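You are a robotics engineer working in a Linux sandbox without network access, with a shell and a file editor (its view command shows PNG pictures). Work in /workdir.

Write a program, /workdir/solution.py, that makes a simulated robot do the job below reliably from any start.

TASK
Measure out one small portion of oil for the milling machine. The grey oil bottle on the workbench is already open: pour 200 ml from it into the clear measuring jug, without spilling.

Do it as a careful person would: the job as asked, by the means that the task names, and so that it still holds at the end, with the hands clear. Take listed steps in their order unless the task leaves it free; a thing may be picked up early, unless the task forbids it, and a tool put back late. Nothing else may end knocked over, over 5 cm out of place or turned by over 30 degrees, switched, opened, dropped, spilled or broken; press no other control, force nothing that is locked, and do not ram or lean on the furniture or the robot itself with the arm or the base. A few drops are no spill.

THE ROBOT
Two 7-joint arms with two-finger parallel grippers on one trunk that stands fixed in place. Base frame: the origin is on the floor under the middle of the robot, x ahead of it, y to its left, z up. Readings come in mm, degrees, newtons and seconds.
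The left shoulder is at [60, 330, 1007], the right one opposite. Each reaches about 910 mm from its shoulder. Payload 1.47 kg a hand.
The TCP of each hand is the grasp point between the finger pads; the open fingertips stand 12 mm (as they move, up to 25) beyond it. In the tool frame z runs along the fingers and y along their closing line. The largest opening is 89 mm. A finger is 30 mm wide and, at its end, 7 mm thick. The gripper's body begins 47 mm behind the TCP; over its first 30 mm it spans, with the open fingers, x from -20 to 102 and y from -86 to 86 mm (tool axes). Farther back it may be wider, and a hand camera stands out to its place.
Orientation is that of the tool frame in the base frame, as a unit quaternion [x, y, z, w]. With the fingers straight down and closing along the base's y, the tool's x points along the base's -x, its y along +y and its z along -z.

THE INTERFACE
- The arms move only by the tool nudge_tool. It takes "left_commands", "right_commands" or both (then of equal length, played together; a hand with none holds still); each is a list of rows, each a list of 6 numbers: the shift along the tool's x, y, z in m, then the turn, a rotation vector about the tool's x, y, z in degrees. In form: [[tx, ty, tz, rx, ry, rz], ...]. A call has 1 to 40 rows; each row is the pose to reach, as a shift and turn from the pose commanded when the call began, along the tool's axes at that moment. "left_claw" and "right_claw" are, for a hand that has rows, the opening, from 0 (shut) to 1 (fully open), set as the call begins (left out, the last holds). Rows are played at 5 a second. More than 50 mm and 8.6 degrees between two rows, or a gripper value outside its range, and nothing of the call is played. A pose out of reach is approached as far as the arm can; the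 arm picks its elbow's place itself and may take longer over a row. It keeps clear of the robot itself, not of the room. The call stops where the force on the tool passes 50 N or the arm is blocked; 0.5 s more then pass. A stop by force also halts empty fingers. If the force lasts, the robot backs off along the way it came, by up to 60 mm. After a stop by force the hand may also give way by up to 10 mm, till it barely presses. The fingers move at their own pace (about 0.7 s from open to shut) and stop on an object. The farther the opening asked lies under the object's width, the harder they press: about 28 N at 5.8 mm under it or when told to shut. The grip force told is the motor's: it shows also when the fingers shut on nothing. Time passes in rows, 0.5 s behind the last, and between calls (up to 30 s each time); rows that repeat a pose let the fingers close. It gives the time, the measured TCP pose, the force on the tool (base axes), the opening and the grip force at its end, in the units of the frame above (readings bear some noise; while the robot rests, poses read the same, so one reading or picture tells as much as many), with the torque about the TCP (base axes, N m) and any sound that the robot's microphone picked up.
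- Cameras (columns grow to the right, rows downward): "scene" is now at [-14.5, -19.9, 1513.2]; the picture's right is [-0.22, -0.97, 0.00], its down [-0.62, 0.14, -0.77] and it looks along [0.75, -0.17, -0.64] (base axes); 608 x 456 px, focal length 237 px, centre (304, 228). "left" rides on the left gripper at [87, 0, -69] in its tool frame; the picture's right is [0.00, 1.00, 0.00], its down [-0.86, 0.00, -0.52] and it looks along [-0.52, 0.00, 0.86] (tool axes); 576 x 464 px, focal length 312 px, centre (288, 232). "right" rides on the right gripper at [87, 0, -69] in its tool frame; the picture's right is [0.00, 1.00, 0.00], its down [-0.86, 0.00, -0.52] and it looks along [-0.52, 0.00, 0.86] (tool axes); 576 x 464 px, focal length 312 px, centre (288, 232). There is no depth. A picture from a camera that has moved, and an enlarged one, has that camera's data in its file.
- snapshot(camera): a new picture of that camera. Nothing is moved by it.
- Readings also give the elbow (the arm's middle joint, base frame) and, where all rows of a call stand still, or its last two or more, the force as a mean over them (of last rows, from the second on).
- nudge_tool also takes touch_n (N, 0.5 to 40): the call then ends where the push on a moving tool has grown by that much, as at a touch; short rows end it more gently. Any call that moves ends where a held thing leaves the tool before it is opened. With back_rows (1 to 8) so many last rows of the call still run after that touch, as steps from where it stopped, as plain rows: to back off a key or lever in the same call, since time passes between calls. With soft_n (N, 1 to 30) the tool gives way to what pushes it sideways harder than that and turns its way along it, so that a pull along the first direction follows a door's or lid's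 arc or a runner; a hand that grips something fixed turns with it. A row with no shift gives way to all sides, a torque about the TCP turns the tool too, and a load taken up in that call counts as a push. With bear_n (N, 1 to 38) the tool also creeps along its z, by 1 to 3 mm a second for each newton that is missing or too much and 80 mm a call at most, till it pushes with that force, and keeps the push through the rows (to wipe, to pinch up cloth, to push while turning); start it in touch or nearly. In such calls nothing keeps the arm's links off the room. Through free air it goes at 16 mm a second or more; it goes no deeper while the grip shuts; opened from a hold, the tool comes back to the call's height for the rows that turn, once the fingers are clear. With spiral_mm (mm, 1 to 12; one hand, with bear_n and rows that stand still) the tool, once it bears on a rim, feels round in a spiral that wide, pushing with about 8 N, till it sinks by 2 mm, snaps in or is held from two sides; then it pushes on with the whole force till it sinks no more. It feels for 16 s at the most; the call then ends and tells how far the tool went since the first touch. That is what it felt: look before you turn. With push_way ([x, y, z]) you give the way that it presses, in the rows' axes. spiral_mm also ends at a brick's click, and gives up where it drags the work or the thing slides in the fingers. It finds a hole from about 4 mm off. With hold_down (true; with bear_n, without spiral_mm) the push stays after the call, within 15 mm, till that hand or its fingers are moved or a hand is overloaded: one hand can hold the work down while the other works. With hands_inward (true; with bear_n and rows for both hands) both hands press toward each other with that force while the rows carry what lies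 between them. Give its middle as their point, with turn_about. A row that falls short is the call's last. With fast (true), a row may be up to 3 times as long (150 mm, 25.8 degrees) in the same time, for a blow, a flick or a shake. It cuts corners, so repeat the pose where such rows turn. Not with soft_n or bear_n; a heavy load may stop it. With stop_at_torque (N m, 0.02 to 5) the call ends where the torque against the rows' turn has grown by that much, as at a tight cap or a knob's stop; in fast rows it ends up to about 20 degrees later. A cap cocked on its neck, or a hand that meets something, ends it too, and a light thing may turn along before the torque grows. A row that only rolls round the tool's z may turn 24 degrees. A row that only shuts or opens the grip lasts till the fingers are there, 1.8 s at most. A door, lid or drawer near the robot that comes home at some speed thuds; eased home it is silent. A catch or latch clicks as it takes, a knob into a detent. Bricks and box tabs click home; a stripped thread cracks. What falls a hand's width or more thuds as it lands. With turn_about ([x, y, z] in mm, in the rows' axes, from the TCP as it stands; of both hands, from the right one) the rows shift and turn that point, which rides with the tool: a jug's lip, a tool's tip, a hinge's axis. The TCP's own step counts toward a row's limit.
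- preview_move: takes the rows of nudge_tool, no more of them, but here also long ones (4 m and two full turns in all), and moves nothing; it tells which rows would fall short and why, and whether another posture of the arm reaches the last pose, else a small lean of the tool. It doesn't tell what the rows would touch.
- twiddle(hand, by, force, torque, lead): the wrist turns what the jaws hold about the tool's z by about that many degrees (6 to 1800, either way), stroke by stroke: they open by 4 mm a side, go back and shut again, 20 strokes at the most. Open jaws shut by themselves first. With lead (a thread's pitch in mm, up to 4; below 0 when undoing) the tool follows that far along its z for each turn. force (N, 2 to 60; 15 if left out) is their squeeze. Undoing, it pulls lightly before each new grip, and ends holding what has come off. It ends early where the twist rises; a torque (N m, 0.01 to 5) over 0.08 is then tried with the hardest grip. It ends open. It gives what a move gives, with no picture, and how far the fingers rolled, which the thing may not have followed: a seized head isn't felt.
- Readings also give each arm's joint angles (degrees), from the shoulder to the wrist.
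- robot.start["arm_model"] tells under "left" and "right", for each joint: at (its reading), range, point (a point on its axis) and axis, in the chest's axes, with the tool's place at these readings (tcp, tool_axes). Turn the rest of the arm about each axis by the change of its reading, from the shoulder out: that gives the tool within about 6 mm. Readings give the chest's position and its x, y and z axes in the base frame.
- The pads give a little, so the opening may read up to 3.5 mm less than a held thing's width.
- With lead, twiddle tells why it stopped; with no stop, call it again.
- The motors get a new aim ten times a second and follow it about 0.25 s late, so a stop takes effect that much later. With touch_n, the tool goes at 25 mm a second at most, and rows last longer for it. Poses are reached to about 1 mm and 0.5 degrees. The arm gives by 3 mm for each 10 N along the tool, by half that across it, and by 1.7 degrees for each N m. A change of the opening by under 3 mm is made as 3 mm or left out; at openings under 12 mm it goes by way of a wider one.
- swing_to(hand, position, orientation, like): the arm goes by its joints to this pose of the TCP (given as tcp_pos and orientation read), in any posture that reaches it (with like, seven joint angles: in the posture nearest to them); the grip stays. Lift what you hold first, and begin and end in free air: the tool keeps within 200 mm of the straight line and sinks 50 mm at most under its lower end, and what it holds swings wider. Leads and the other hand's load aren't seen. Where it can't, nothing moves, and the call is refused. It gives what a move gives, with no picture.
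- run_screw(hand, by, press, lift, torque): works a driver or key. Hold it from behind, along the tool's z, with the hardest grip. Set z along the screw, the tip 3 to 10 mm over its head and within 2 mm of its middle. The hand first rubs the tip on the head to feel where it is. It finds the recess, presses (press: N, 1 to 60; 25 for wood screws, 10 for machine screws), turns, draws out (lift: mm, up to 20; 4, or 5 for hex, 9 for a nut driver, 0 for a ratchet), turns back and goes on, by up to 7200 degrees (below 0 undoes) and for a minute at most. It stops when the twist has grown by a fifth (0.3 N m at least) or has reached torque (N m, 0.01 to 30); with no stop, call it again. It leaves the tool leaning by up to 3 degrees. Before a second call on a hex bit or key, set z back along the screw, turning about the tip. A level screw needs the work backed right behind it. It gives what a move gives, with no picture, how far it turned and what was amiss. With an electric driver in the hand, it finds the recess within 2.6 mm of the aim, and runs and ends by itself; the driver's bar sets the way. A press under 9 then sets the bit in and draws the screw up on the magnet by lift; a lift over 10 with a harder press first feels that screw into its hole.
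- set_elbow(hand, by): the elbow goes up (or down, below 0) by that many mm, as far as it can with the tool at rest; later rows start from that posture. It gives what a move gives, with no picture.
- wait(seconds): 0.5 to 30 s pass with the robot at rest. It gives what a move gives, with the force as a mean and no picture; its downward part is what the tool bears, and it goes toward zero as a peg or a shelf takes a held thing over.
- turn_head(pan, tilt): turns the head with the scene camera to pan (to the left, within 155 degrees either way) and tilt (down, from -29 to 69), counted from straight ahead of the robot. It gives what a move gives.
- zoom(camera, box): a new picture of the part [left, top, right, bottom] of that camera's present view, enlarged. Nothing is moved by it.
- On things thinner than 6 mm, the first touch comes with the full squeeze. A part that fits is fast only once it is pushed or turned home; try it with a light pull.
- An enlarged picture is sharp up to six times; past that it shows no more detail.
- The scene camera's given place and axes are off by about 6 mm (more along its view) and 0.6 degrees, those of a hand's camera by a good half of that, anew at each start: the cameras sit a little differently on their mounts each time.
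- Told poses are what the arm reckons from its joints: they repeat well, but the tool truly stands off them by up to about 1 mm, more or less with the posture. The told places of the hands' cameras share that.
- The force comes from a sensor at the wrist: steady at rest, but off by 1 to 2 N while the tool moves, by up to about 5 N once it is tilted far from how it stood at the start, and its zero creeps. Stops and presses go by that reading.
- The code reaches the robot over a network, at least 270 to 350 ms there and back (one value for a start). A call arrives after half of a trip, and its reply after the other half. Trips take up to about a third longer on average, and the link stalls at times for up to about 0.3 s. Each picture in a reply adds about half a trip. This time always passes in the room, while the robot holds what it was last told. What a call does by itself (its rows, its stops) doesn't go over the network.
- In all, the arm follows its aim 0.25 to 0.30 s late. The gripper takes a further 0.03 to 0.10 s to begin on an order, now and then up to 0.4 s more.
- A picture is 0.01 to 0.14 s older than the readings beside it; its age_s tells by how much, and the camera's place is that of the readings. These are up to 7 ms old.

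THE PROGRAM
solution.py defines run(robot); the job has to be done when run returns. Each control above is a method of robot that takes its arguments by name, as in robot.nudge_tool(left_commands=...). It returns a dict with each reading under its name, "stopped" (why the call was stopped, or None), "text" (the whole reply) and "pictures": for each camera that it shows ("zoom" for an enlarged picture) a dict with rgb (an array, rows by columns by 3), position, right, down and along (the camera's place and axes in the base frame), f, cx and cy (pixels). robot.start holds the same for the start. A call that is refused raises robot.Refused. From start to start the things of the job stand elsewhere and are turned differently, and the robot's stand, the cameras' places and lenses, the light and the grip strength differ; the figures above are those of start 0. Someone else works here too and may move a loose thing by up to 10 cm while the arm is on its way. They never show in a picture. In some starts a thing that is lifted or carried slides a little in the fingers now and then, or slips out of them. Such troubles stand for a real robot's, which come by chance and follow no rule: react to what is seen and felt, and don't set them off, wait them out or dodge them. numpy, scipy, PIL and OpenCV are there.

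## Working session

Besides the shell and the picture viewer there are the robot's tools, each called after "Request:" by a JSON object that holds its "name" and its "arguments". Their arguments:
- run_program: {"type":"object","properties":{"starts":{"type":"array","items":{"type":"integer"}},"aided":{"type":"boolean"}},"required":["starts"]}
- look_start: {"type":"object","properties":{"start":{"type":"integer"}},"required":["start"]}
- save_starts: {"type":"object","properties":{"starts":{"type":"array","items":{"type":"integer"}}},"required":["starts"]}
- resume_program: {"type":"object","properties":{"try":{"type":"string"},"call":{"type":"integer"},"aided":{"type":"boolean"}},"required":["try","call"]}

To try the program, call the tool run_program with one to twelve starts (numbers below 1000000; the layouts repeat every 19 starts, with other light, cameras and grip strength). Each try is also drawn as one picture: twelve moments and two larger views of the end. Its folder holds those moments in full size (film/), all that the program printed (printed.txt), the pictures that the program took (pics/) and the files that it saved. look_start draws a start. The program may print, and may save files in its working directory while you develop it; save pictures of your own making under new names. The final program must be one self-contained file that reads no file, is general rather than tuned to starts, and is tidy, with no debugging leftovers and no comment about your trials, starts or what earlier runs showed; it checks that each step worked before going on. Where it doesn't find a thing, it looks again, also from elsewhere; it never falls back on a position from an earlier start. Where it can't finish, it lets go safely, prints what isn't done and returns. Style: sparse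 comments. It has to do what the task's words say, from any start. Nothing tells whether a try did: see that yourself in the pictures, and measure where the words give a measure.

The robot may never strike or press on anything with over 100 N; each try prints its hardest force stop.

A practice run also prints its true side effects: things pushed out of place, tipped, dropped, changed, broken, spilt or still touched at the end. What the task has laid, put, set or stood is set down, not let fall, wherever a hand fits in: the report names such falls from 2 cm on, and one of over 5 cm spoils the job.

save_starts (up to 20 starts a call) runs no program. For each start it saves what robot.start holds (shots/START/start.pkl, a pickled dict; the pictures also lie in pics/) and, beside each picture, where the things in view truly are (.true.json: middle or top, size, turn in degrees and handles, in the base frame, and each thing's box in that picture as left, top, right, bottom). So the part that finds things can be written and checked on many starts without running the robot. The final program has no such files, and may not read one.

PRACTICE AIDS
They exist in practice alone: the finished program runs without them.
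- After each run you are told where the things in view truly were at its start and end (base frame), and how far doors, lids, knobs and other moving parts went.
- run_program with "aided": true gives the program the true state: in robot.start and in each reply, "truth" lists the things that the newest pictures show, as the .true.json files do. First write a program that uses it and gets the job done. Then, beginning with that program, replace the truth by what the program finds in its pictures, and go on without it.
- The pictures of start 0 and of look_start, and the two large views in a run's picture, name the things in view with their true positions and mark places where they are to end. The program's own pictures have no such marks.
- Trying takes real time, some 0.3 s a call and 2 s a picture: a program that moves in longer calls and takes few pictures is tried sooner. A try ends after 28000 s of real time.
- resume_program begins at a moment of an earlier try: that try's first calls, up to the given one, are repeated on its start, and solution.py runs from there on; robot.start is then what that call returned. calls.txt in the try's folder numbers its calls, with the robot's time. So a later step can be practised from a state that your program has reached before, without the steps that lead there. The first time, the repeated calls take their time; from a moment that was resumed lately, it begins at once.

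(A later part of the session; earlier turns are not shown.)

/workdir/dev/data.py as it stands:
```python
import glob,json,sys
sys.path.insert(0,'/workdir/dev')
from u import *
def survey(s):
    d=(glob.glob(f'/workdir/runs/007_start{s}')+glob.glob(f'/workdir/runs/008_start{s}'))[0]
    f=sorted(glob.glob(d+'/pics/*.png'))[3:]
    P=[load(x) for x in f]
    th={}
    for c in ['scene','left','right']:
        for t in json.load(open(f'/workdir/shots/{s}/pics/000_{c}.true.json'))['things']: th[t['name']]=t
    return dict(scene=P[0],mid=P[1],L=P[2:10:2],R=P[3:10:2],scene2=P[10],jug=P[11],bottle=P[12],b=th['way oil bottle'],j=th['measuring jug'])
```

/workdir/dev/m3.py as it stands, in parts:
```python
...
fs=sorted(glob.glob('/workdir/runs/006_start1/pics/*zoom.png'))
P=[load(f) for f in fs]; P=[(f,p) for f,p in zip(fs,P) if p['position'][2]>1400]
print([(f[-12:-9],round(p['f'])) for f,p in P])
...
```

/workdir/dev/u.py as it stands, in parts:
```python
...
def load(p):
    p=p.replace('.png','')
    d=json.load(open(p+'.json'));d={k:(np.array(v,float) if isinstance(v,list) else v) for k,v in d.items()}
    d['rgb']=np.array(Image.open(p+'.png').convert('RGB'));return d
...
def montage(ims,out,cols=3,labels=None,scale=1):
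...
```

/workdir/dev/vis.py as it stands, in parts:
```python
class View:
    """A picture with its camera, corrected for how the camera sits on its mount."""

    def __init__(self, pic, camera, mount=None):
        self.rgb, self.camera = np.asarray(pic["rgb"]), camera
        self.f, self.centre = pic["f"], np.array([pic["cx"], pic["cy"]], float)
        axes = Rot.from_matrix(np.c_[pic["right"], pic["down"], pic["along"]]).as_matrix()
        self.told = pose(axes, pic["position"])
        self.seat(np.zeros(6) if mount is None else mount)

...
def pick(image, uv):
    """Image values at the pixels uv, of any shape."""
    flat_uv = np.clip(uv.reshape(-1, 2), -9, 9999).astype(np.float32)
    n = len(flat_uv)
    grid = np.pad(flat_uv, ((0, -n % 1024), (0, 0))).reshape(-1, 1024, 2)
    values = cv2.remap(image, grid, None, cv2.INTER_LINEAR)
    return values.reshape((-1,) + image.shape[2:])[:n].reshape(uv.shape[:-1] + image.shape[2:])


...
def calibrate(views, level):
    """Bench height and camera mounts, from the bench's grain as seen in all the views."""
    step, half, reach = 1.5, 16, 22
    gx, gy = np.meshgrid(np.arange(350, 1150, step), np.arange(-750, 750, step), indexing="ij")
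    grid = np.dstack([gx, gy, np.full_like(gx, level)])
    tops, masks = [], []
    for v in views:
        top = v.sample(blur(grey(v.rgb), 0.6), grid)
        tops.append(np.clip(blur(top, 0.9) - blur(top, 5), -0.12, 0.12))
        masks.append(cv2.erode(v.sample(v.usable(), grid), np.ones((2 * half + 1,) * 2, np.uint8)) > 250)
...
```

View /tmp/m.png

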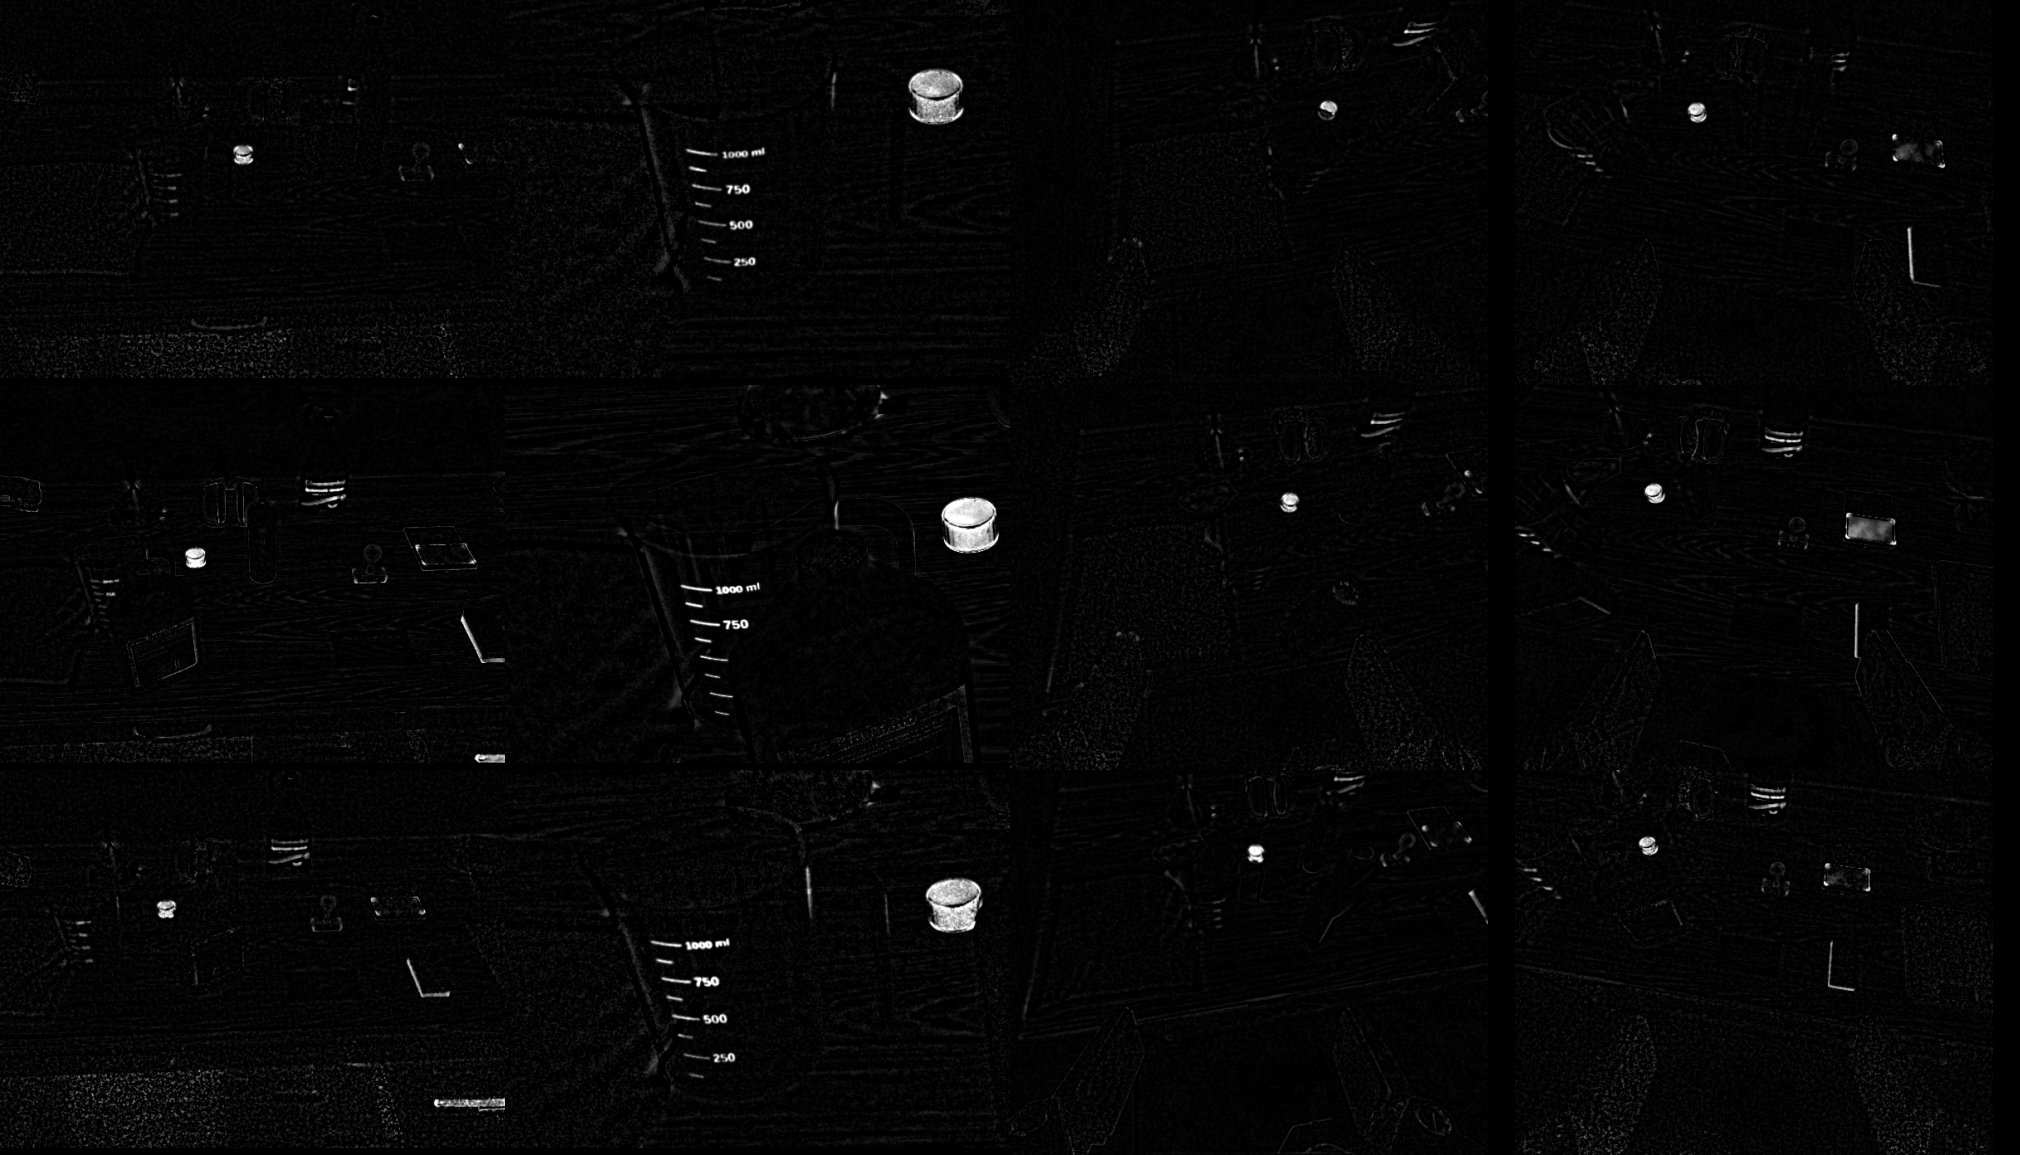

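```bash
cd /workdir/dev; cat > p1_base.py <<'E'
"""Pours 200 ml of oil from the grey bottle into the measuring jug."""
from functools import cached_property

import cv2
import numpy as np
from scipy import ndimage
from scipy.optimize import least_squares
from scipy.spatial.transform import Rotation as Rot

TARGET_ML = 200.0
UP = np.array([0.0, 0.0, 1.0])


class Setback(Exception):
    """A step that didn't work."""


# ---------------------------------------------------------------- geometry (mm and degrees)

def unit(v):
    return np.asarray(v, float) / np.linalg.norm(v, axis=-1, keepdims=True)


def rot(axis, deg):
    return Rot.from_rotvec(np.multiply.outer(np.radians(deg), axis)).as_matrix()


def flat(deg):
    a = np.radians(deg)
    return np.stack([np.cos(a), np.sin(a), 0 * a], axis=-1)


def wrap(deg, period=360):
    return (deg + period / 2) % period - period / 2


def pose(R, p):
    p = np.asarray(p, float)
    T = np.zeros(np.broadcast_shapes(R.shape[:-2], p.shape[:-1]) + (4, 4))
    T[..., :3, :3], T[..., :3, 3], T[..., 3, 3] = R, p, 1
    return T


def twist(six):
    return pose(Rot.from_rotvec(np.radians(six[3:])).as_matrix(), six[:3])


def shifted(T, by):
    return pose(T[..., :3, :3], T[..., :3, 3] + by)


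def placed(T, points):
    return points @ np.swapaxes(T[..., :3, :3], -1, -2) + T[..., None, :3, 3]


def standing(p, yaw):
    return pose(rot(UP, yaw), p)


def yaw_of(T):
    return np.degrees(np.arctan2(T[..., 1, 0], T[..., 0, 0]))


def aim(heading, pitch):
    """Tool axes with the fingers along the heading, pitched down, and the camera on top."""
    z = flat(heading) * np.cos(np.radians(pitch)) - UP * np.sin(np.radians(pitch))
    y = flat(heading - 90)
    return np.c_[np.cross(y, z), y, z]


def gap(A, B):
    turn = Rot.from_matrix(A[:3, :3].T @ B[:3, :3]).magnitude()
    return np.linalg.norm(A[:3, 3] - B[:3, 3]), np.degrees(turn)


def grid(xs, ys, z):
    gx, gy = np.meshgrid(xs, ys, indexing="ij")
    return np.dstack([gx, gy, np.full(gx.shape, z)]).astype(float)


def peak(three):
    a, b, c = three
    return float(np.clip(0.5 * (a - c) / min(a - 2 * b + c, -1e-9), -1, 1))


def summits(score, count, apart):
    """Indices of the highest local maxima."""
    at = np.argwhere(score == ndimage.maximum_filter(score, 2 * apart + 1))
    return [tuple(i) for i in at[np.argsort(-score[tuple(at.T)])[:count]]]
E
cat > p2_vis.py <<'E'


# ---------------------------------------------------------------- pictures

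FINGER_OUTLINE = np.array([[.37, .15], [.52, .15], [.72, .48], [.95, .66], [.95, .8], [0, .8], [0, .65],
                           [.48, .65], [.31, .36]])
GREY_AGAINST_WOOD = np.array([-0.35, -0.10])


def blur(image, sigma):
    return cv2.GaussianBlur(image, (0, 0), sigma)


def pick(image, uv):
    """Image values at the pixels uv, of any shape."""
    spots = np.clip(uv.reshape(-1, 2), -9, 9999).astype(np.float32)
    table = np.pad(spots, ((0, -len(spots) % 1024), (0, 0))).reshape(-1, 1024, 2)
    values = cv2.remap(image, table, None, cv2.INTER_LINEAR)
    return values.reshape((-1,) + image.shape[2:])[:len(spots)].reshape(uv.shape[:-1] + image.shape[2:])


class View:
    """A picture with its camera, corrected for how the camera sits on its mount."""

    def __init__(self, pic, camera, mount=(0,) * 6, wood=None):
        self.rgb, self.camera, self.wood = np.asarray(pic["rgb"]), camera, wood
        self.f, self.centre = pic["f"], np.array([pic["cx"], pic["cy"]], float)
        axes = Rot.from_matrix(np.c_[pic["right"], pic["down"], pic["along"]]).as_matrix()
        self.told = pose(axes, pic["position"])
        self.seat(mount)
        self.free = np.full(self.rgb.shape[:2], 255, np.uint8)
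        self.free[[0, 1, -2, -1]] = self.free[:, [0, 1, -2, -1]] = 0
        if camera != "scene":
            for side in (-1, 1):
                cv2.fillPoly(self.free, [(FINGER_OUTLINE * [side, 1] * self.f + self.centre).astype(np.int32)], 0)

    def seat(self, mount):
        T = self.told @ twist(mount)
        self.axes, self.eye = T[:3, :3], T[:3, 3]

    def pixel(self, P):
        d = (P - self.eye) @ self.axes
        return self.centre - 0.5 + self.f * d[..., :2] / np.maximum(d[..., 2:], 1e-3)

    def on_plane(self, uv, z):
        d = np.c_[(uv + 0.5 - self.centre) / self.f, np.ones(len(uv))] @ self.axes.T
        return self.eye + d * ((z - self.eye[2]) / d[:, 2:])

    def scale(self, P):
        """Pixels to the mm at P."""
        return self.f / max((P - self.eye) @ self.axes[:, 2], 30)

    def sample(self, image, P):
        return pick(image, self.pixel(P))

    def sees(self, P):
        return self.sample(self.free, P) > 250

    def hide(self, centres, radii):
        for c, r in zip(centres, radii):
            if (c - self.eye) @ self.axes[:, 2] > 1.5 * r:
                u, v = self.pixel(c)
                cv2.circle(self.free, (int(u), int(v)), int(1.2 * r * self.scale(c)), 0, -1)

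    @cached_property
    def log(self):
        return np.log(blur(self.rgb.astype(np.float32), 0.6) + 8)

    @cached_property
    def tint(self):
        r, g, b = np.moveaxis(blur(self.log, 0.5), 2, 0)
        return np.dstack([r - b, 2 * g - r - b])

    @cached_property
    def greyness(self):
        off = np.linalg.norm(self.tint - self.wood - GREY_AGAINST_WOOD, axis=2)
        return np.clip(1.1 - off / 0.33, 0, 1).astype(np.float32)

    @cached_property
    def ink(self):
        """Thin red marks."""
        red = np.clip(128 + 150 * (self.log[..., 0] - self.log[..., 1]), 0, 255)
        return (red - cv2.medianBlur(red.astype(np.uint8), 21 if self.f > 1000 else 11)) / 150


def calibrate(views, level):
    """Bench height and camera mounts, from the bench's grain as seen in all the views."""
    step, half, reach = 1.5, 16, 22
    plane = grid(np.arange(350, 1150, step), np.arange(-750, 750, step), level)
    tops = [v.sample(v.log.mean(axis=2), plane) for v in views]
    tops = [np.clip(blur(top, 0.9) - blur(top, 5), -0.12, 0.12) for top in tops]
    seen = [ndimage.minimum_filter(v.sees(plane), 2 * half + 1) for v in views]
    matches, m = [], half + reach
    for i, j in zip(*np.triu_indices(len(views), 1)):
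        found = []
        for r in range(m, plane.shape[0] - m, 30):
            for c in range(m, plane.shape[1] - m, 30):
                if not (seen[i][r, c] and seen[j][r, c]):
                    continue
                fit = cv2.matchTemplate(tops[j][r - m:r + m + 1, c - m:c + m + 1],
                                        tops[i][r - half:r + half + 1, c - half:c + half + 1], cv2.TM_CCOEFF_NORMED)
                _, best, _, (x, y) = cv2.minMaxLoc(fit)
                if best < 0.55 or not (0 < x < 2 * reach and 0 < y < 2 * reach):
                    continue
                off = [y + peak(fit[y - 1:y + 2, x]) - reach, x + peak(fit[y, x - 1:x + 2]) - reach, 0]
                fit[max(y - 3, 0):y + 4, max(x - 3, 0):x + 4] = 0
                if fit.max() < best - 0.1:
                    found.append([plane[r, c], plane[r, c] + step * np.array(off)])
        if len(found) > 5:
            found = np.array(found)
            matches.append((views[i], views[i].pixel(found[:, 0]), views[j], views[j].pixel(found[:, 1])))
    if not matches:
        raise Setback("the bench isn't seen")
    cameras = ("scene", "left", "right")
    spread = np.array([[5, 5, 8, .5, .5, .5], [2.5] * 3 + [.3] * 3, [2.5] * 3 + [.3] * 3]).ravel()

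    def misfit(x, softness):
        for v in views:
            v.seat(x[1:].reshape(3, 6)[cameras.index(v.camera)])
        e = np.concatenate([(a.on_plane(ua, x[0]) - b.on_plane(ub, x[0]))[:, :2] for a, ua, b, ub in matches])
        e = e / np.sqrt(1 + (e ** 2).sum(axis=1, keepdims=True) / softness ** 2)
        off = x[0] - level
        return np.r_[e.ravel() / 6, x[1:] / spread, off / np.sqrt(1 + (off / 8) ** 2)]

    x = np.r_[level, np.zeros(18)]
    for softness in (12, 3):
        x = least_squares(misfit, x, args=(softness,), x_scale=np.r_[3, spread], max_nfev=25).x
    return x[0], dict(zip(cameras, x[1:].reshape(3, 6)))


def wood_tint(view, level):
    plane = grid(np.arange(600, 1000, 10), np.arange(-500, 150, 10), level)
    return np.median(view.sample(view.tint, plane)[view.sees(plane)], axis=0)


def stereo(a, b, level):
    """Points seen from two places a short level step apart."""
    step, base = 1.6, np.linalg.norm(b.eye - a.eye)
    ex = unit(b.eye - a.eye)
    ey = unit(np.cross(-UP, ex))
    gx, gy = np.meshgrid(np.arange(-400, 1100, step), np.arange(-760, 760, step))
    rays = gx[..., None] * ex + gy[..., None] * ey + (a.eye[2] - level) * np.cross(ex, ey)
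    (A, in_a), (B, in_b) = [(v.sample(v.rgb, a.eye + rays), v.sees(a.eye + rays)) for v in (a, b)]
    B = np.clip(B * (A[in_a & in_b].mean() / B[in_a & in_b].mean()), 0, 255).astype(np.uint8)
    matcher = cv2.StereoSGBM_create(-24, 112, 5, P1=400, P2=3200, disp12MaxDiff=1, preFilterCap=31,
                                    uniquenessRatio=8, speckleWindowSize=150, speckleRange=1,
                                    mode=cv2.STEREO_SGBM_MODE_SGBM_3WAY)
    shift = matcher.compute(A, B) / 16.0
    rows, cols = np.indices(shift.shape)
    ok = (shift > -23) & in_a & in_b[rows, np.clip(np.round(cols - shift).astype(int), 0, shift.shape[1] - 1)]
    shift = shift[ok] - np.median(shift[ok & (np.abs(shift) < 3)])
    return a.eye + rays[ok] * (base / (base + shift * step))[:, None]
E
cat > p3_things.py <<'E'


# ---------------------------------------------------------------- the bottle: x along its width, z up from its foot

def loft(rings):
    t = np.linspace(0, 2 * np.pi, 48, endpoint=False)
    c, s = np.cos(t), np.sin(t)
    return np.concatenate([np.c_[a * np.sign(c) * np.abs(c) ** (2 / e), b * np.sign(s) * np.abs(s) ** (2 / e), z + 0 * t]
                           for z, a, b, e in rings])


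# Height, half width, half thickness and squareness.
BOTTLE_RINGS = np.array([[0, 54, 25, 4.3], [6, 57.5, 27.5, 4.3], [148, 58, 28, 4.3], [160, 52, 26, 3.5],
                         [170, 41, 24.5, 2.6], [180, 31, 22.5, 2.5], [190, 18.5, 19, 2], [195, 16.5, 16.5, 2],
                         [210, 16, 16, 2]])
BOTTLE_PARTS = loft(BOTTLE_RINGS[:7]), loft(BOTTLE_RINGS[6:])
BOTTLE_CORE = np.array([[x, 0, z] for x in (-38, 0, 38) for z in range(20, 150, 25)] + [[0, 0, 165], [0, 0, 185]], float)
LIP = np.array([0.0, -16, 223])


def outline(view, T, step):
    """Points of the bottle on its silhouette, and the outward normals in the picture."""
    hulls, points, normals = [], [], []
    for part in BOTTLE_PARTS:
        uv = view.pixel(placed(T, part))
        i = cv2.convexHull(uv.astype(np.float32), returnPoints=False)[:, 0]
        side = np.roll(uv[i], -1, axis=0) - uv[i]
        hulls.append((part[i], uv[i], unit(np.c_[side[:, 1], -side[:, 0]] + 1e-9)))
    for (X, _, normal), (_, corners, outward) in zip(hulls, hulls[::-1]):
        X = np.r_[X, X[:1]]
        along = np.r_[0, np.cumsum(np.linalg.norm(np.diff(X, axis=0), axis=1))]
        s = np.arange(0, along[-1], step)
        P = np.stack([np.interp(s, along, X[:, k]) for k in range(3)], axis=1)
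        open_air = ((view.pixel(placed(T, P))[:, None] - corners) * outward).sum(axis=2).max(axis=1) > 0.5
        points.append(P[open_air])
        normals.append(normal[np.searchsorted(along, s, "right") - 1][open_air])
    return np.concatenate(points), np.concatenate(normals)


def fit_bottle(views, T, spread, reaches=(9, 5, 3)):
    """Moves the bottle's pose onto its edges; gives it with the share of the outline that was found."""
    x, free = np.zeros(6), np.flatnonzero(spread)
    for reach in reaches:
        found, looked = [], 0
        for v in views:
            now = T @ twist(x)
            X, n = outline(v, now, 5)
            scale = v.scale(now[:3, 3] + 110 * now[:3, 2])
            t = np.arange(-reach * scale - 3.5, reach * scale + 3.6, 0.25)
            line = v.pixel(placed(now, X))[:, None] + t[:, None] * n[:, None]
            total = np.cumsum(pick(v.greyness, line), axis=1)
            drop = (2 * total[:, 14:-14] - total[:, :-28] - total[:, 28:]) / 14
            seen = pick(v.free, line).min(axis=1) > 250
            ok = seen & (drop.max(axis=1) > 0.4)
            found.append((v, X[ok], n[ok], line[np.arange(len(X)), drop.argmax(axis=1) + 14][ok], scale))
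            looked += seen.sum()

        def misses(y):
            x[free] = y
            return np.concatenate([((edge - v.pixel(placed(T @ twist(x), X))) * n).sum(axis=1) / scale
                                   for v, X, n, edge, scale in found])

        def misfit(y):
            e = misses(y)
            return np.r_[e / np.sqrt(1 + (3 * e / reach) ** 2) / 3, y / np.array(spread)[free]]

        hits = np.abs(misses(least_squares(misfit, x[free], max_nfev=12).x)) < 2.5
    return T @ twist(x), hits.sum() / max(looked, 60)


def bottle_score(views, T, shifts, band):
    """How well the outline parts grey from not grey, for each shift of the pose."""
    total, count = 0, 0
    for v in views:
        X, n = outline(v, T, 12)
        uv = v.pixel(placed(T, X) + shifts[:, None])
        across = band * v.scale(T[:3, 3] + 110 * T[:3, 2]) * n
        seen = (pick(v.free, uv - across) > 250) & (pick(v.free, uv + across) > 250)
        total = total + ((pick(v.greyness, uv - across) - pick(v.greyness, uv + across)) * seen).sum(axis=1)
        count = count + seen.sum(axis=1)
    return total / (count + 20)


def find_bottle(views, level, near=None):
    """The pose of the bottle standing on the bench, or None."""
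    if near is None:
        feet = grid(np.arange(400, 1050, 8), np.arange(-650, 650, 8), level)
    else:
        feet = grid(np.arange(-140, 141, 8), np.arange(-140, 141, 8), 0) + [near[0, 3], near[1, 3], level]
    probes = [(s, z, 0.6, 1) for s in (-18, 18) for z in range(15, 170, 30)] + [(0, 185, 0.6, 1), (0, 203, 0.6, 1)]
    probes += [(s, z, 0.4, -0.6) for s in (-75, 75) for z in range(15, 220, 40)]
    score = 0
    for v in views:
        side = unit(np.cross(feet - v.eye, UP))
        for s, z, middle, weight in probes:
            P = feet + s * side + z * UP
            score = score + weight * (v.sample(v.greyness, P) - middle) * v.sees(P)
    shifts = grid(np.arange(-36, 37, 6), np.arange(-36, 37, 6), 0).reshape(-1, 3)
    guesses = []
    for i in summits(score, 3, 5):
        for yaw in range(0, 180, 12):
            scores = bottle_score(views, standing(feet[i], yaw), shifts, 5)
            guesses.append((scores.max(), standing(feet[i] + shifts[scores.argmax()], yaw)))
    guesses.sort(key=lambda g: -g[0])
    T, share = max((fit_bottle(views, T, (30, 30, 0, 0, 0, 30)) for _, T in guesses[:3]), key=lambda f: f[1])
    return T if share > 0.4 and filled_with_grey(views, T) else None


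def filled_with_grey(views, T):
    core = placed(T, BOTTLE_CORE)
    values = np.concatenate([v.sample(v.greyness, core)[v.sees(core)] for v in views])
    return len(values) > 5 and values.mean() > 0.55


# ---------------------------------------------------------------- the jug: its scale faces -x, its spout +y

JUG_HEIGHT = 143.0
MARK_HEIGHTS = np.array([3.3, 19.6, 35.3, 50.5, 65.2, 79.4, 93.1, 106.3, 119.1])
MARK_ML = 125.0 * np.arange(9)


def jug_wall(angle, z, inset=0.0):
    angle, z = np.broadcast_arrays(angle, z)
    return (51 + 0.056 * z - inset)[..., None] * flat(angle) + z[..., None] * UP


def printed_scale(step):
    """Points on the jug's wall around its scale, and how much ink each has."""
    angle, z = np.meshgrid(np.arange(150, 208, step), np.arange(10, 130, step))
    ink = np.zeros(z.shape, np.float32)

    def stroke(first, last, height, thick):
        return (np.clip((np.minimum(angle - first, last - angle)) / step + 0.5, 0, 1)
                * np.clip((thick / 2 - np.abs(z - height)) / step + 0.5, 0, 1))

    for k, height in enumerate(MARK_HEIGHTS[1:]):
        ink += stroke(157.6, 175.4 if k % 2 else 167.7, height, 1.1)
        if k % 2:
            ink += 0.55 * (stroke(177.8, 201, height, 4.8) if k == 7 else stroke(177.8, 191, height, 6))
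    return jug_wall(angle, z), ink


def scale_score(view, jugs):
    """How much redder the marks are than the wall between them, for many poses of the jug."""
    heights = MARK_HEIGHTS[1:]
    angle = np.r_[[163] * 8, [171] * 4, [181] * 4, [188] * 4]
    z = np.r_[heights, np.tile(heights[1::2], 3)]
    ink = np.clip(blur(view.ink, 1.0 * view.scale(jugs[len(jugs) // 2, :3, 3])), 0, 0.08)
    on, below, above = [view.sample(ink, placed(jugs, jug_wall(angle, z + dz))) for dz in (0, -7, 7)]
    return (on - np.maximum(below, above)).mean(axis=1)


def jugs_around(spots, yaw):
    """Poses of jugs whose numbers stand over these spots."""
    return standing(spots.reshape(-1, 3) + 54 * flat(yaw), yaw)


def jug_guesses(view, level, count):
    spots = grid(np.arange(400, 1000, 3), np.arange(-600, 600, 4), level + 3)
    score = np.max([scale_score(view, jugs_around(spots, yaw)) for yaw in (-30, 0, 30)], axis=0)
    return [standing(spots[i] + [54, 0, 0], 0) for i in summits(score.reshape(spots.shape[:2]), count, 25)]


def fit_jug(view, T, level):
    """Moves the jug's pose onto its printed scale; gives it with how well they agree."""
    def lean(x):
        return shifted(T @ twist(np.r_[0, 0, 0, x[3:]]), x[:3])

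    def agreement(x, sigma):
        seen = view.sample(view.ink, placed(lean(x), wall))
        seen = blur(np.clip(seen, -0.1, 0.5).astype(np.float32), sigma)
        drawn = blur(ink, np.hypot(sigma, 1))
        return [unit((a - blur(a, 8)).ravel() + 1e-9) for a in (seen, drawn)]

    def misfit(x, sigma):
        seen, drawn = agreement(x, sigma)
        J = lean(x)
        return np.r_[40 * (seen - drawn), (J[2, 3] - level - 3) / 1.5, J[:2, 2] / 0.03]

    wall, ink = printed_scale(0.7)
    x = np.zeros(6)
    for sigma in (3, 1):
        x = least_squares(misfit, x, args=(sigma,), max_nfev=10,
                          jac=lambda x, s: np.transpose([(misfit(x + e, s) - misfit(x - e, s)) / 0.4
                                                         for e in 0.2 * np.eye(6)])).x
    return lean(x), float(np.dot(*agreement(x, 1)))


def find_jug(view, level, near):
    """The pose of the jug from an enlarged picture, or None."""
    spots = grid(np.arange(-150, 151, 2.5), np.arange(-150, 151, 3), 0) + [near[0, 3] - 54, near[1, 3], level + 3]
    jugs = np.concatenate([jugs_around(spots, yaw) for yaw in range(-60, 61, 15)])
    T, match = fit_jug(view, jugs[scale_score(view, jugs).argmax()], level)
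    return T if match > 0.5 else None
E
cat > lib.py <<'E'
import pickle,time
from data import *
for _f in ('p1_base','p2_vis','p3_things'): exec(compile(open(f'/workdir/dev/{_f}.py').read(),_f,'exec'))
CAL=pickle.load(open('/workdir/dev/cal.pkl','rb'))
def views(s):
    S=survey(s); z,m=CAL[s]
    V={k:View(S[k],'scene',m['scene']) for k in ('scene','mid','scene2','jug','bottle')}
    V['L']=[View(p,'left',m['left']) for p in S['L']]; V['R']=[View(p,'right',m['right']) for p in S['R']]
    w={'scene':wood_tint(V['mid'],z),'left':wood_tint(V['L'][2],z),'right':wood_tint(V['R'][2],z)}
    for v in list(V.values())[:5]+V['L']+V['R']: v.wood=w[v.camera]
    V['z']=z; V['b']=S['b']; V['j']=S['j']
    return V
E
cat > t3.py <<'E'
from lib import *
for s in range(18):
    V=views(s); b=V['b']; z=V['z']; t=time.time()
    def err(T): return 'None' if T is None else '%5.1f %5.1f %5.1f'%(*(T[:2,3]-b['centre'][:2]),wrap(yaw_of(T)-b['yaw'],180))
    vs=[V['mid'],V['L'][0],V['L'][2],V['R'][0],V['R'][2]]
    T=find_bottle(vs,z); t1=time.time()-t; sh=fit_bottle(vs,T,(30,30,0,0,0,30))[1]
    T2=find_bottle([V['mid']],z); T3=find_bottle([V['bottle']],z,T);sh3=fit_bottle([V['bottle']],T,(30,30,0,0,0,30))[1]
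    t=time.time();G=jug_guesses(V['mid'],z,4); t2=time.time()-t
    j=np.array(V['j']['centre'][:2]); k=[int(np.linalg.norm(g[:2,3]-j-[0,17])) for g in G]
    t=time.time();J=find_jug(V['jug'],z,standing(np.r_[j+[30,-20],z],0)); t3=time.time()-t
    print(s,'%.1f'%t1,err(T),'%.2f'%sh,'|',err(T2),'|',err(T3),'%.2f'%sh3,'| %.1f'%t2,k,'%.1f'%t3,None if J is None else (J[:3,3]-np.r_[j,880],np.degrees(J[:2,2]),round(float(yaw_of(J)),1),round(fit_jug(V['jug'],J,z)[1],2)))
E
python3 t3.py
```

```text
0 0.5  -3.1   2.1   0.1 0.60 |  -1.4   1.7   1.6 |  -2.7   1.6  -0.7 0.70 | 0.5 [2, 435, 303, 323] 0.7 (array([-5. , 20.3,  4. ]), array([ 0.8, -2.1]), 0.7, 0.91)
1 0.4  -0.5  -0.6  -0.3 0.56 |  -0.8  -0.9  -0.4 |  -1.1  -0.4  -1.0 0.73 | 0.5 [5, 454, 403, 168] 0.6 (array([-1.1, 17. ,  2.5]), array([ 0.7, -1.8]), 0.9, 0.91)
2 0.4   3.9  -1.3  -1.8 0.56 |   7.7  -1.5  -2.8 |   6.2  -0.6  -1.9 0.43 | 0.5 [7, 170, 149, 262] 0.6 (array([ 3. , 16.1,  3.5]), array([ 0.4, -2. ]), 0.6, 0.91)
3 0.4   2.1   1.0   0.1 0.51 |   4.6   1.1   0.7 |   3.7   1.0  -0.5 0.58 | 0.6 [5, 452, 321, 479] 0.7 (array([-0.7, 17.2,  5.2]), array([ 0.4, -2. ]), 0.8, 0.9)
4 0.5  -1.5   1.3  -0.8 0.52 |   1.8   0.4  -0.7 |   0.3   0.4   0.3 0.50 | 0.6 [1, 430, 386, 409] 0.7 (array([-4. , 17.3,  5.1]), array([ 0.3, -2. ]), 0.8, 0.92)
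5 0.4   4.7   0.3   0.5 0.50 |   6.7   0.4   1.0 |   6.1   0.7   1.3 0.47 | 0.5 [6, 463, 583, 256] 0.6 (array([ 2.1, 17.7,  5.2]), array([ 0.5, -1.9]), 0.6, 0.9)
6 0.5  -1.8   1.7   0.2 0.50 |   0.9   1.5   0.4 |   2.2   1.4  -2.6 0.68 | 0.6 [1, 437, 481, 576] 0.6 (array([-4.8, 18.8,  5.2]), array([ 1. , -1.6]), 0.4, 0.92)
7 0.5  -0.8   1.1   2.0 0.51 |   0.5   0.5   0.7 |  -0.0   0.7  -0.2 0.63 | 0.5 [1, 459, 523, 206] 0.7 (array([-3.5, 17.9,  5.1]), array([ 0.7, -1.7]), 0.7, 0.91)
8 0.4   2.6   0.4   0.1 0.63 |   4.6  -0.1  -0.1 |   3.5  -0.0   1.0 0.68 | 0.5 [6, 448, 311, 167] 0.7 (array([ 0.2, 16.6,  4.9]), array([ 0.4, -1.9]), 0.7, 0.91)Traceback (most recent call last):
  File "/workdir/dev/t3.py", line 6, in <module>
    T=find_bottle(vs,z); t1=time.time()-t; sh=fit_bottle(vs,T,(30,30,0,0,0,30))[1]
                                              ~~~~~~~~~~^^^^^^^^^^^^^^^^^^^^^^^
  File "p3_things", line 46, in fit_bottle
ValueError: matmul: Input operand 0 does not have enough dimensions (has 0, gufunc core with signature (n?,k),(k,m?)->(n?,m?) requires 1)
```

```bash
cd /workdir/dev; cat > t4.py <<'E'
from lib import *
ims=[]
for s in (9,10):
    V=views(s); b=V['b']; z=V['z']
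    T=standing(np.r_[b['centre'][:2],z],b['yaw'])
    vs=[V['mid'],V['L'][0],V['L'][2],V['R'][0],V['R'][2]]
    print([round(fit_bottle([v],T,(30,30,0,0,0,30))[1],2) for v in vs],fit_bottle(vs,T,(30,30,0,0,0,30))[1],filled_with_grey(vs,T))
    for v in vs[:3]+vs[4:]:
        im=np.dstack([(v.greyness*255).astype(np.uint8)]*3); im[v.free==0,2]=128
        for p in v.pixel(placed(T,outline(v,T,5)[0])): cv2.circle(im,tuple(np.round(p).astype(int)),1,(255,0,0),-1)
        ims.append(im)
montage(ims,'/tmp/m.png',4,scale=0.8)
E
python3 t4.py
```

```text
[np.float64(0.66), np.float64(0.43), np.float64(0.0), np.float64(0.31), np.float64(0.25)] 0.37438423645320196 True
[np.float64(0.9), np.float64(0.72), np.float64(0.99), np.float64(0.03), np.float64(0.4)] 0.7937219730941704 True
```

View /tmp/m.png

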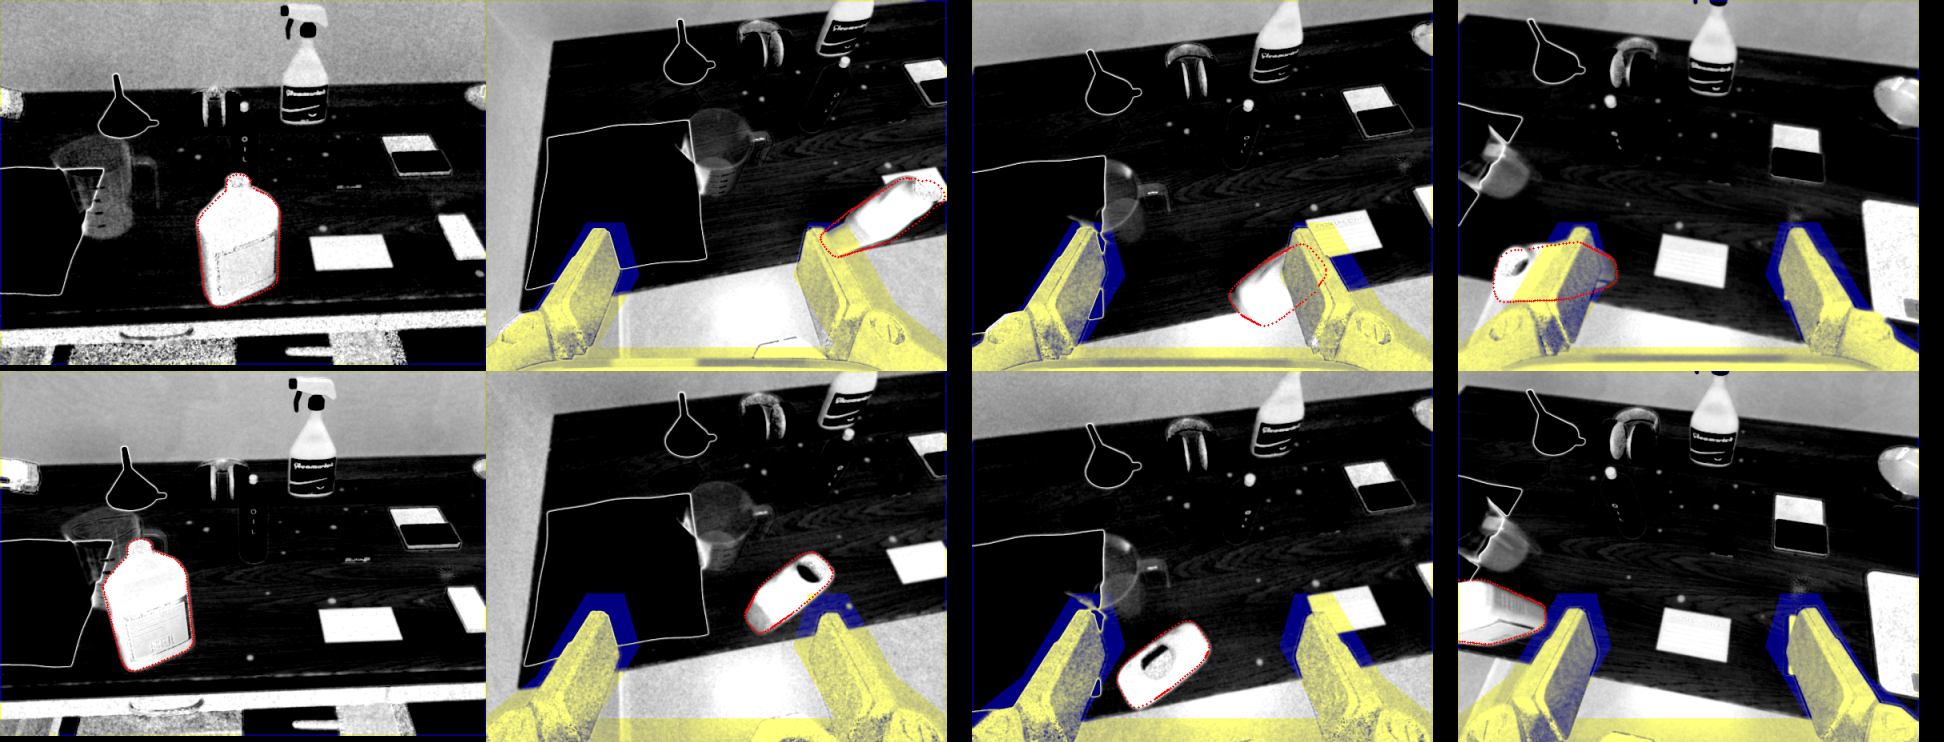

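```bash
cd /workdir/dev; python3 - <<'E'
s=open('p2_vis.py').read()
s=s.replace('''        off = np.linalg.norm(self.tint - self.wood - GREY_AGAINST_WOOD, axis=2)
        return np.clip(1.1 - off / 0.33, 0, 1).astype(np.float32)
''','''        """Grey, or dark with a sheen of the wood that it mirrors."""
        off, light = self.tint - self.wood, self.log.mean(axis=2)
        wooden = np.linalg.norm(off, axis=2) < 0.06
        lit = np.percentile(light[wooden] if wooden.any() else light, 60)
        grey = 1.1 - np.linalg.norm(off - GREY_AGAINST_WOOD, axis=2) / 0.33
        sheen = np.minimum((lit - 0.2 - light) / 0.3, 3 - np.linalg.norm((off + [0.17, 0.05]) / [0.09, 0.06], axis=2))
        return np.clip(np.maximum(grey, sheen), 0, 1).astype(np.float32)
''')
open('p2_vis.py','w').write(s)
s=open('p3_things.py').read()
s=s.replace("drop.max(axis=1) > 0.4","drop.max(axis=1) > 0.3")
open('p3_things.py','w').write(s)
E
python3 t4.py; python3 t3.py | cut -c1-200
```

```text
[np.float64(0.89), np.float64(0.63), np.float64(0.46), np.float64(0.73), np.float64(0.33)] 0.6144278606965174 True
[np.float64(0.8), np.float64(0.74), np.float64(0.95), np.float64(0.27), np.float64(0.92)] 0.8175675675675675 True
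0 0.5  -3.7   2.7   0.3 0.88 |  -2.8   2.2   0.1 |  -5.9   3.0  -0.5 0.92 | 0.5 [2, 435, 303, 323] 0.7 (array([-5. , 20.3,  4. ]), array([ 0.8, -2.1]), 0.7, 0.91)
1 0.4  -1.6   0.0  -0.2 0.69 |  -2.6   0.1  -0.6 |  -3.7   0.6  -0.4 0.88 | 0.5 [5, 454, 403, 168] 0.6 (array([-1.1, 17. ,  2.5]), array([ 0.7, -1.8]), 0.9, 0.91)
2 0.5   3.5  -0.8  -0.8 0.73 |  -0.2   0.2  -1.5 |  -0.3   1.0   1.0 0.58 | 0.4 [7, 170, 149, 262] 0.6 (array([ 3. , 16.1,  3.5]), array([ 0.4, -2. ]), 0.6, 0.91)
3 0.5   1.7   0.9  -0.2 0.88 |  -0.2   0.9   0.7 |  -0.5   1.0  -1.4 0.83 | 0.5 [5, 452, 321, 479] 0.6 (array([-0.7, 17.2,  5.2]), array([ 0.4, -2. ]), 0.8, 0.9)
4 0.5  -1.7   1.3  -0.3 0.87 |  -1.5   1.5   0.4 |  -3.8   1.2   1.6 0.85 | 0.5 [1, 430, 386, 409] 0.6 (array([-4. , 17.3,  5.1]), array([ 0.3, -2. ]), 0.8, 0.92)
5 0.5   4.5   0.8   0.2 0.84 |   6.1   0.9   7.9 |   6.4   0.4   8.7 0.72 | 0.5 [6, 463, 583, 256] 0.6 (array([ 2.1, 17.7,  5.2]), array([ 0.5, -1.9]), 0.6, 0.9)
6 0.5  -1.8   1.7   0.5 0.87 |  -2.9   2.0  -0.2 |   1.6   2.3  19.8 0.76 | 0.5 [1, 437, 481, 576] 0.5 (array([-4.8, 18.8,  5.2]), array([ 1. , -1.6]), 0.4, 0.92)
7 0.5  -0.9   0.8  -0.8 0.71 |  -3.9   1.0  -0.2 |  -5.0   1.7   0.5 0.83 | 0.5 [1, 459, 523, 206] 0.7 (array([-3.5, 17.9,  5.1]), array([ 0.7, -1.7]), 0.7, 0.91)
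8 0.5   1.9   0.4   0.1 0.85 |   1.0   1.0   0.5 |   4.5  -0.2   1.4 0.80 | 0.5 [6, 448, 311, 167] 0.8 (array([ 0.2, 16.6,  4.9]), array([ 0.4, -1.9]), 0.7, 0.91)
9 0.5   4.2   1.8   0.5 0.61 |   1.6   1.8   1.8 |   0.2   1.8   0.6 0.79 | 0.5 [5, 464, 238, 591] 0.7 (array([ 2.9, 17.7,  2.6]), array([ 0.5, -1.6]), 0.3, 0.89)
10 0.5  -2.4  -1.2   0.4 0.82 |  -1.5  -0.8  -3.2 |  -0.1  -1.1  -8.1 0.75 | 0.5 [5, 456, 568, 426] 0.5 (array([-2.3, 16.1,  2.9]), array([ 0.7, -1.8]), 0.6, 0.77)
11 0.5   0.2  -0.4  -0.3 0.82 |   3.1  -1.1  -4.3 |   3.7  -1.3  -9.2 0.61 | 0.5 [4, 445, 594, 277] 1.0 (array([-0.5, 17.3,  3.6]), array([ 0.8, -1.8]), 0.7, 0.91)
12 0.5  -0.4   2.0   0.2 0.75 |  -0.3   2.1  -2.1 |  -0.7   2.3  -2.9 0.79 | 0.5 [2, 445, 405, 255] 0.7 (array([-0.9, 18.9,  4.6]), array([ 0.6, -1.9]), 0.5, 0.92)
13 0.5  -1.0  -2.8  -0.4 0.95 |  -0.4  -3.2  -1.2 |  -3.4  -2.1  -0.9 0.87 | 0.5 [6, 434, 457, 188] 0.7 (array([-0.5, 12.9,  3.5]), array([ 0.5, -1.8]), 0.3, 0.91)
14 0.5  -1.2  -1.1   1.4 0.84 |  -3.8  -1.2   1.2 |  -3.2  -2.2   2.6 0.73 | 0.5 [3, 445, 468, 345] 0.7 (array([-4.1, 15.3,  5.6]), array([ 0.7, -1.9]), 0.9, 0.91)
15 0.5  -0.6  -1.7  -0.3 0.83 |   1.5  -1.7  -3.8 |  -2.6  -1.8  -3.2 0.81 | 0.5 [6, 437, 454, 391] 0.7 (array([-1. , 14.7,  4.8]), array([ 0.7, -1.9]), 0.6, 0.91)
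16 0.5   0.8   0.8  -0.9 0.93 |   0.5   1.1  -1.4 |   4.8   0.5  -5.2 0.77 | 0.5 [3, 396, 430, 258] 0.9 (array([-1.9, 17.9,  5.8]), array([ 0.8, -1.9]), 0.8, 0.92)
17 0.5   0.7  -1.6  -0.8 0.92 |   2.0  -2.2  -2.4 |  -2.1  -1.5  -1.6 0.86 | 0.5 [5, 525, 457, 229] 0.7 (array([-1.9, 15.2,  4.9]), array([ 0.6, -1.9]), 0.6, 0.91)
```

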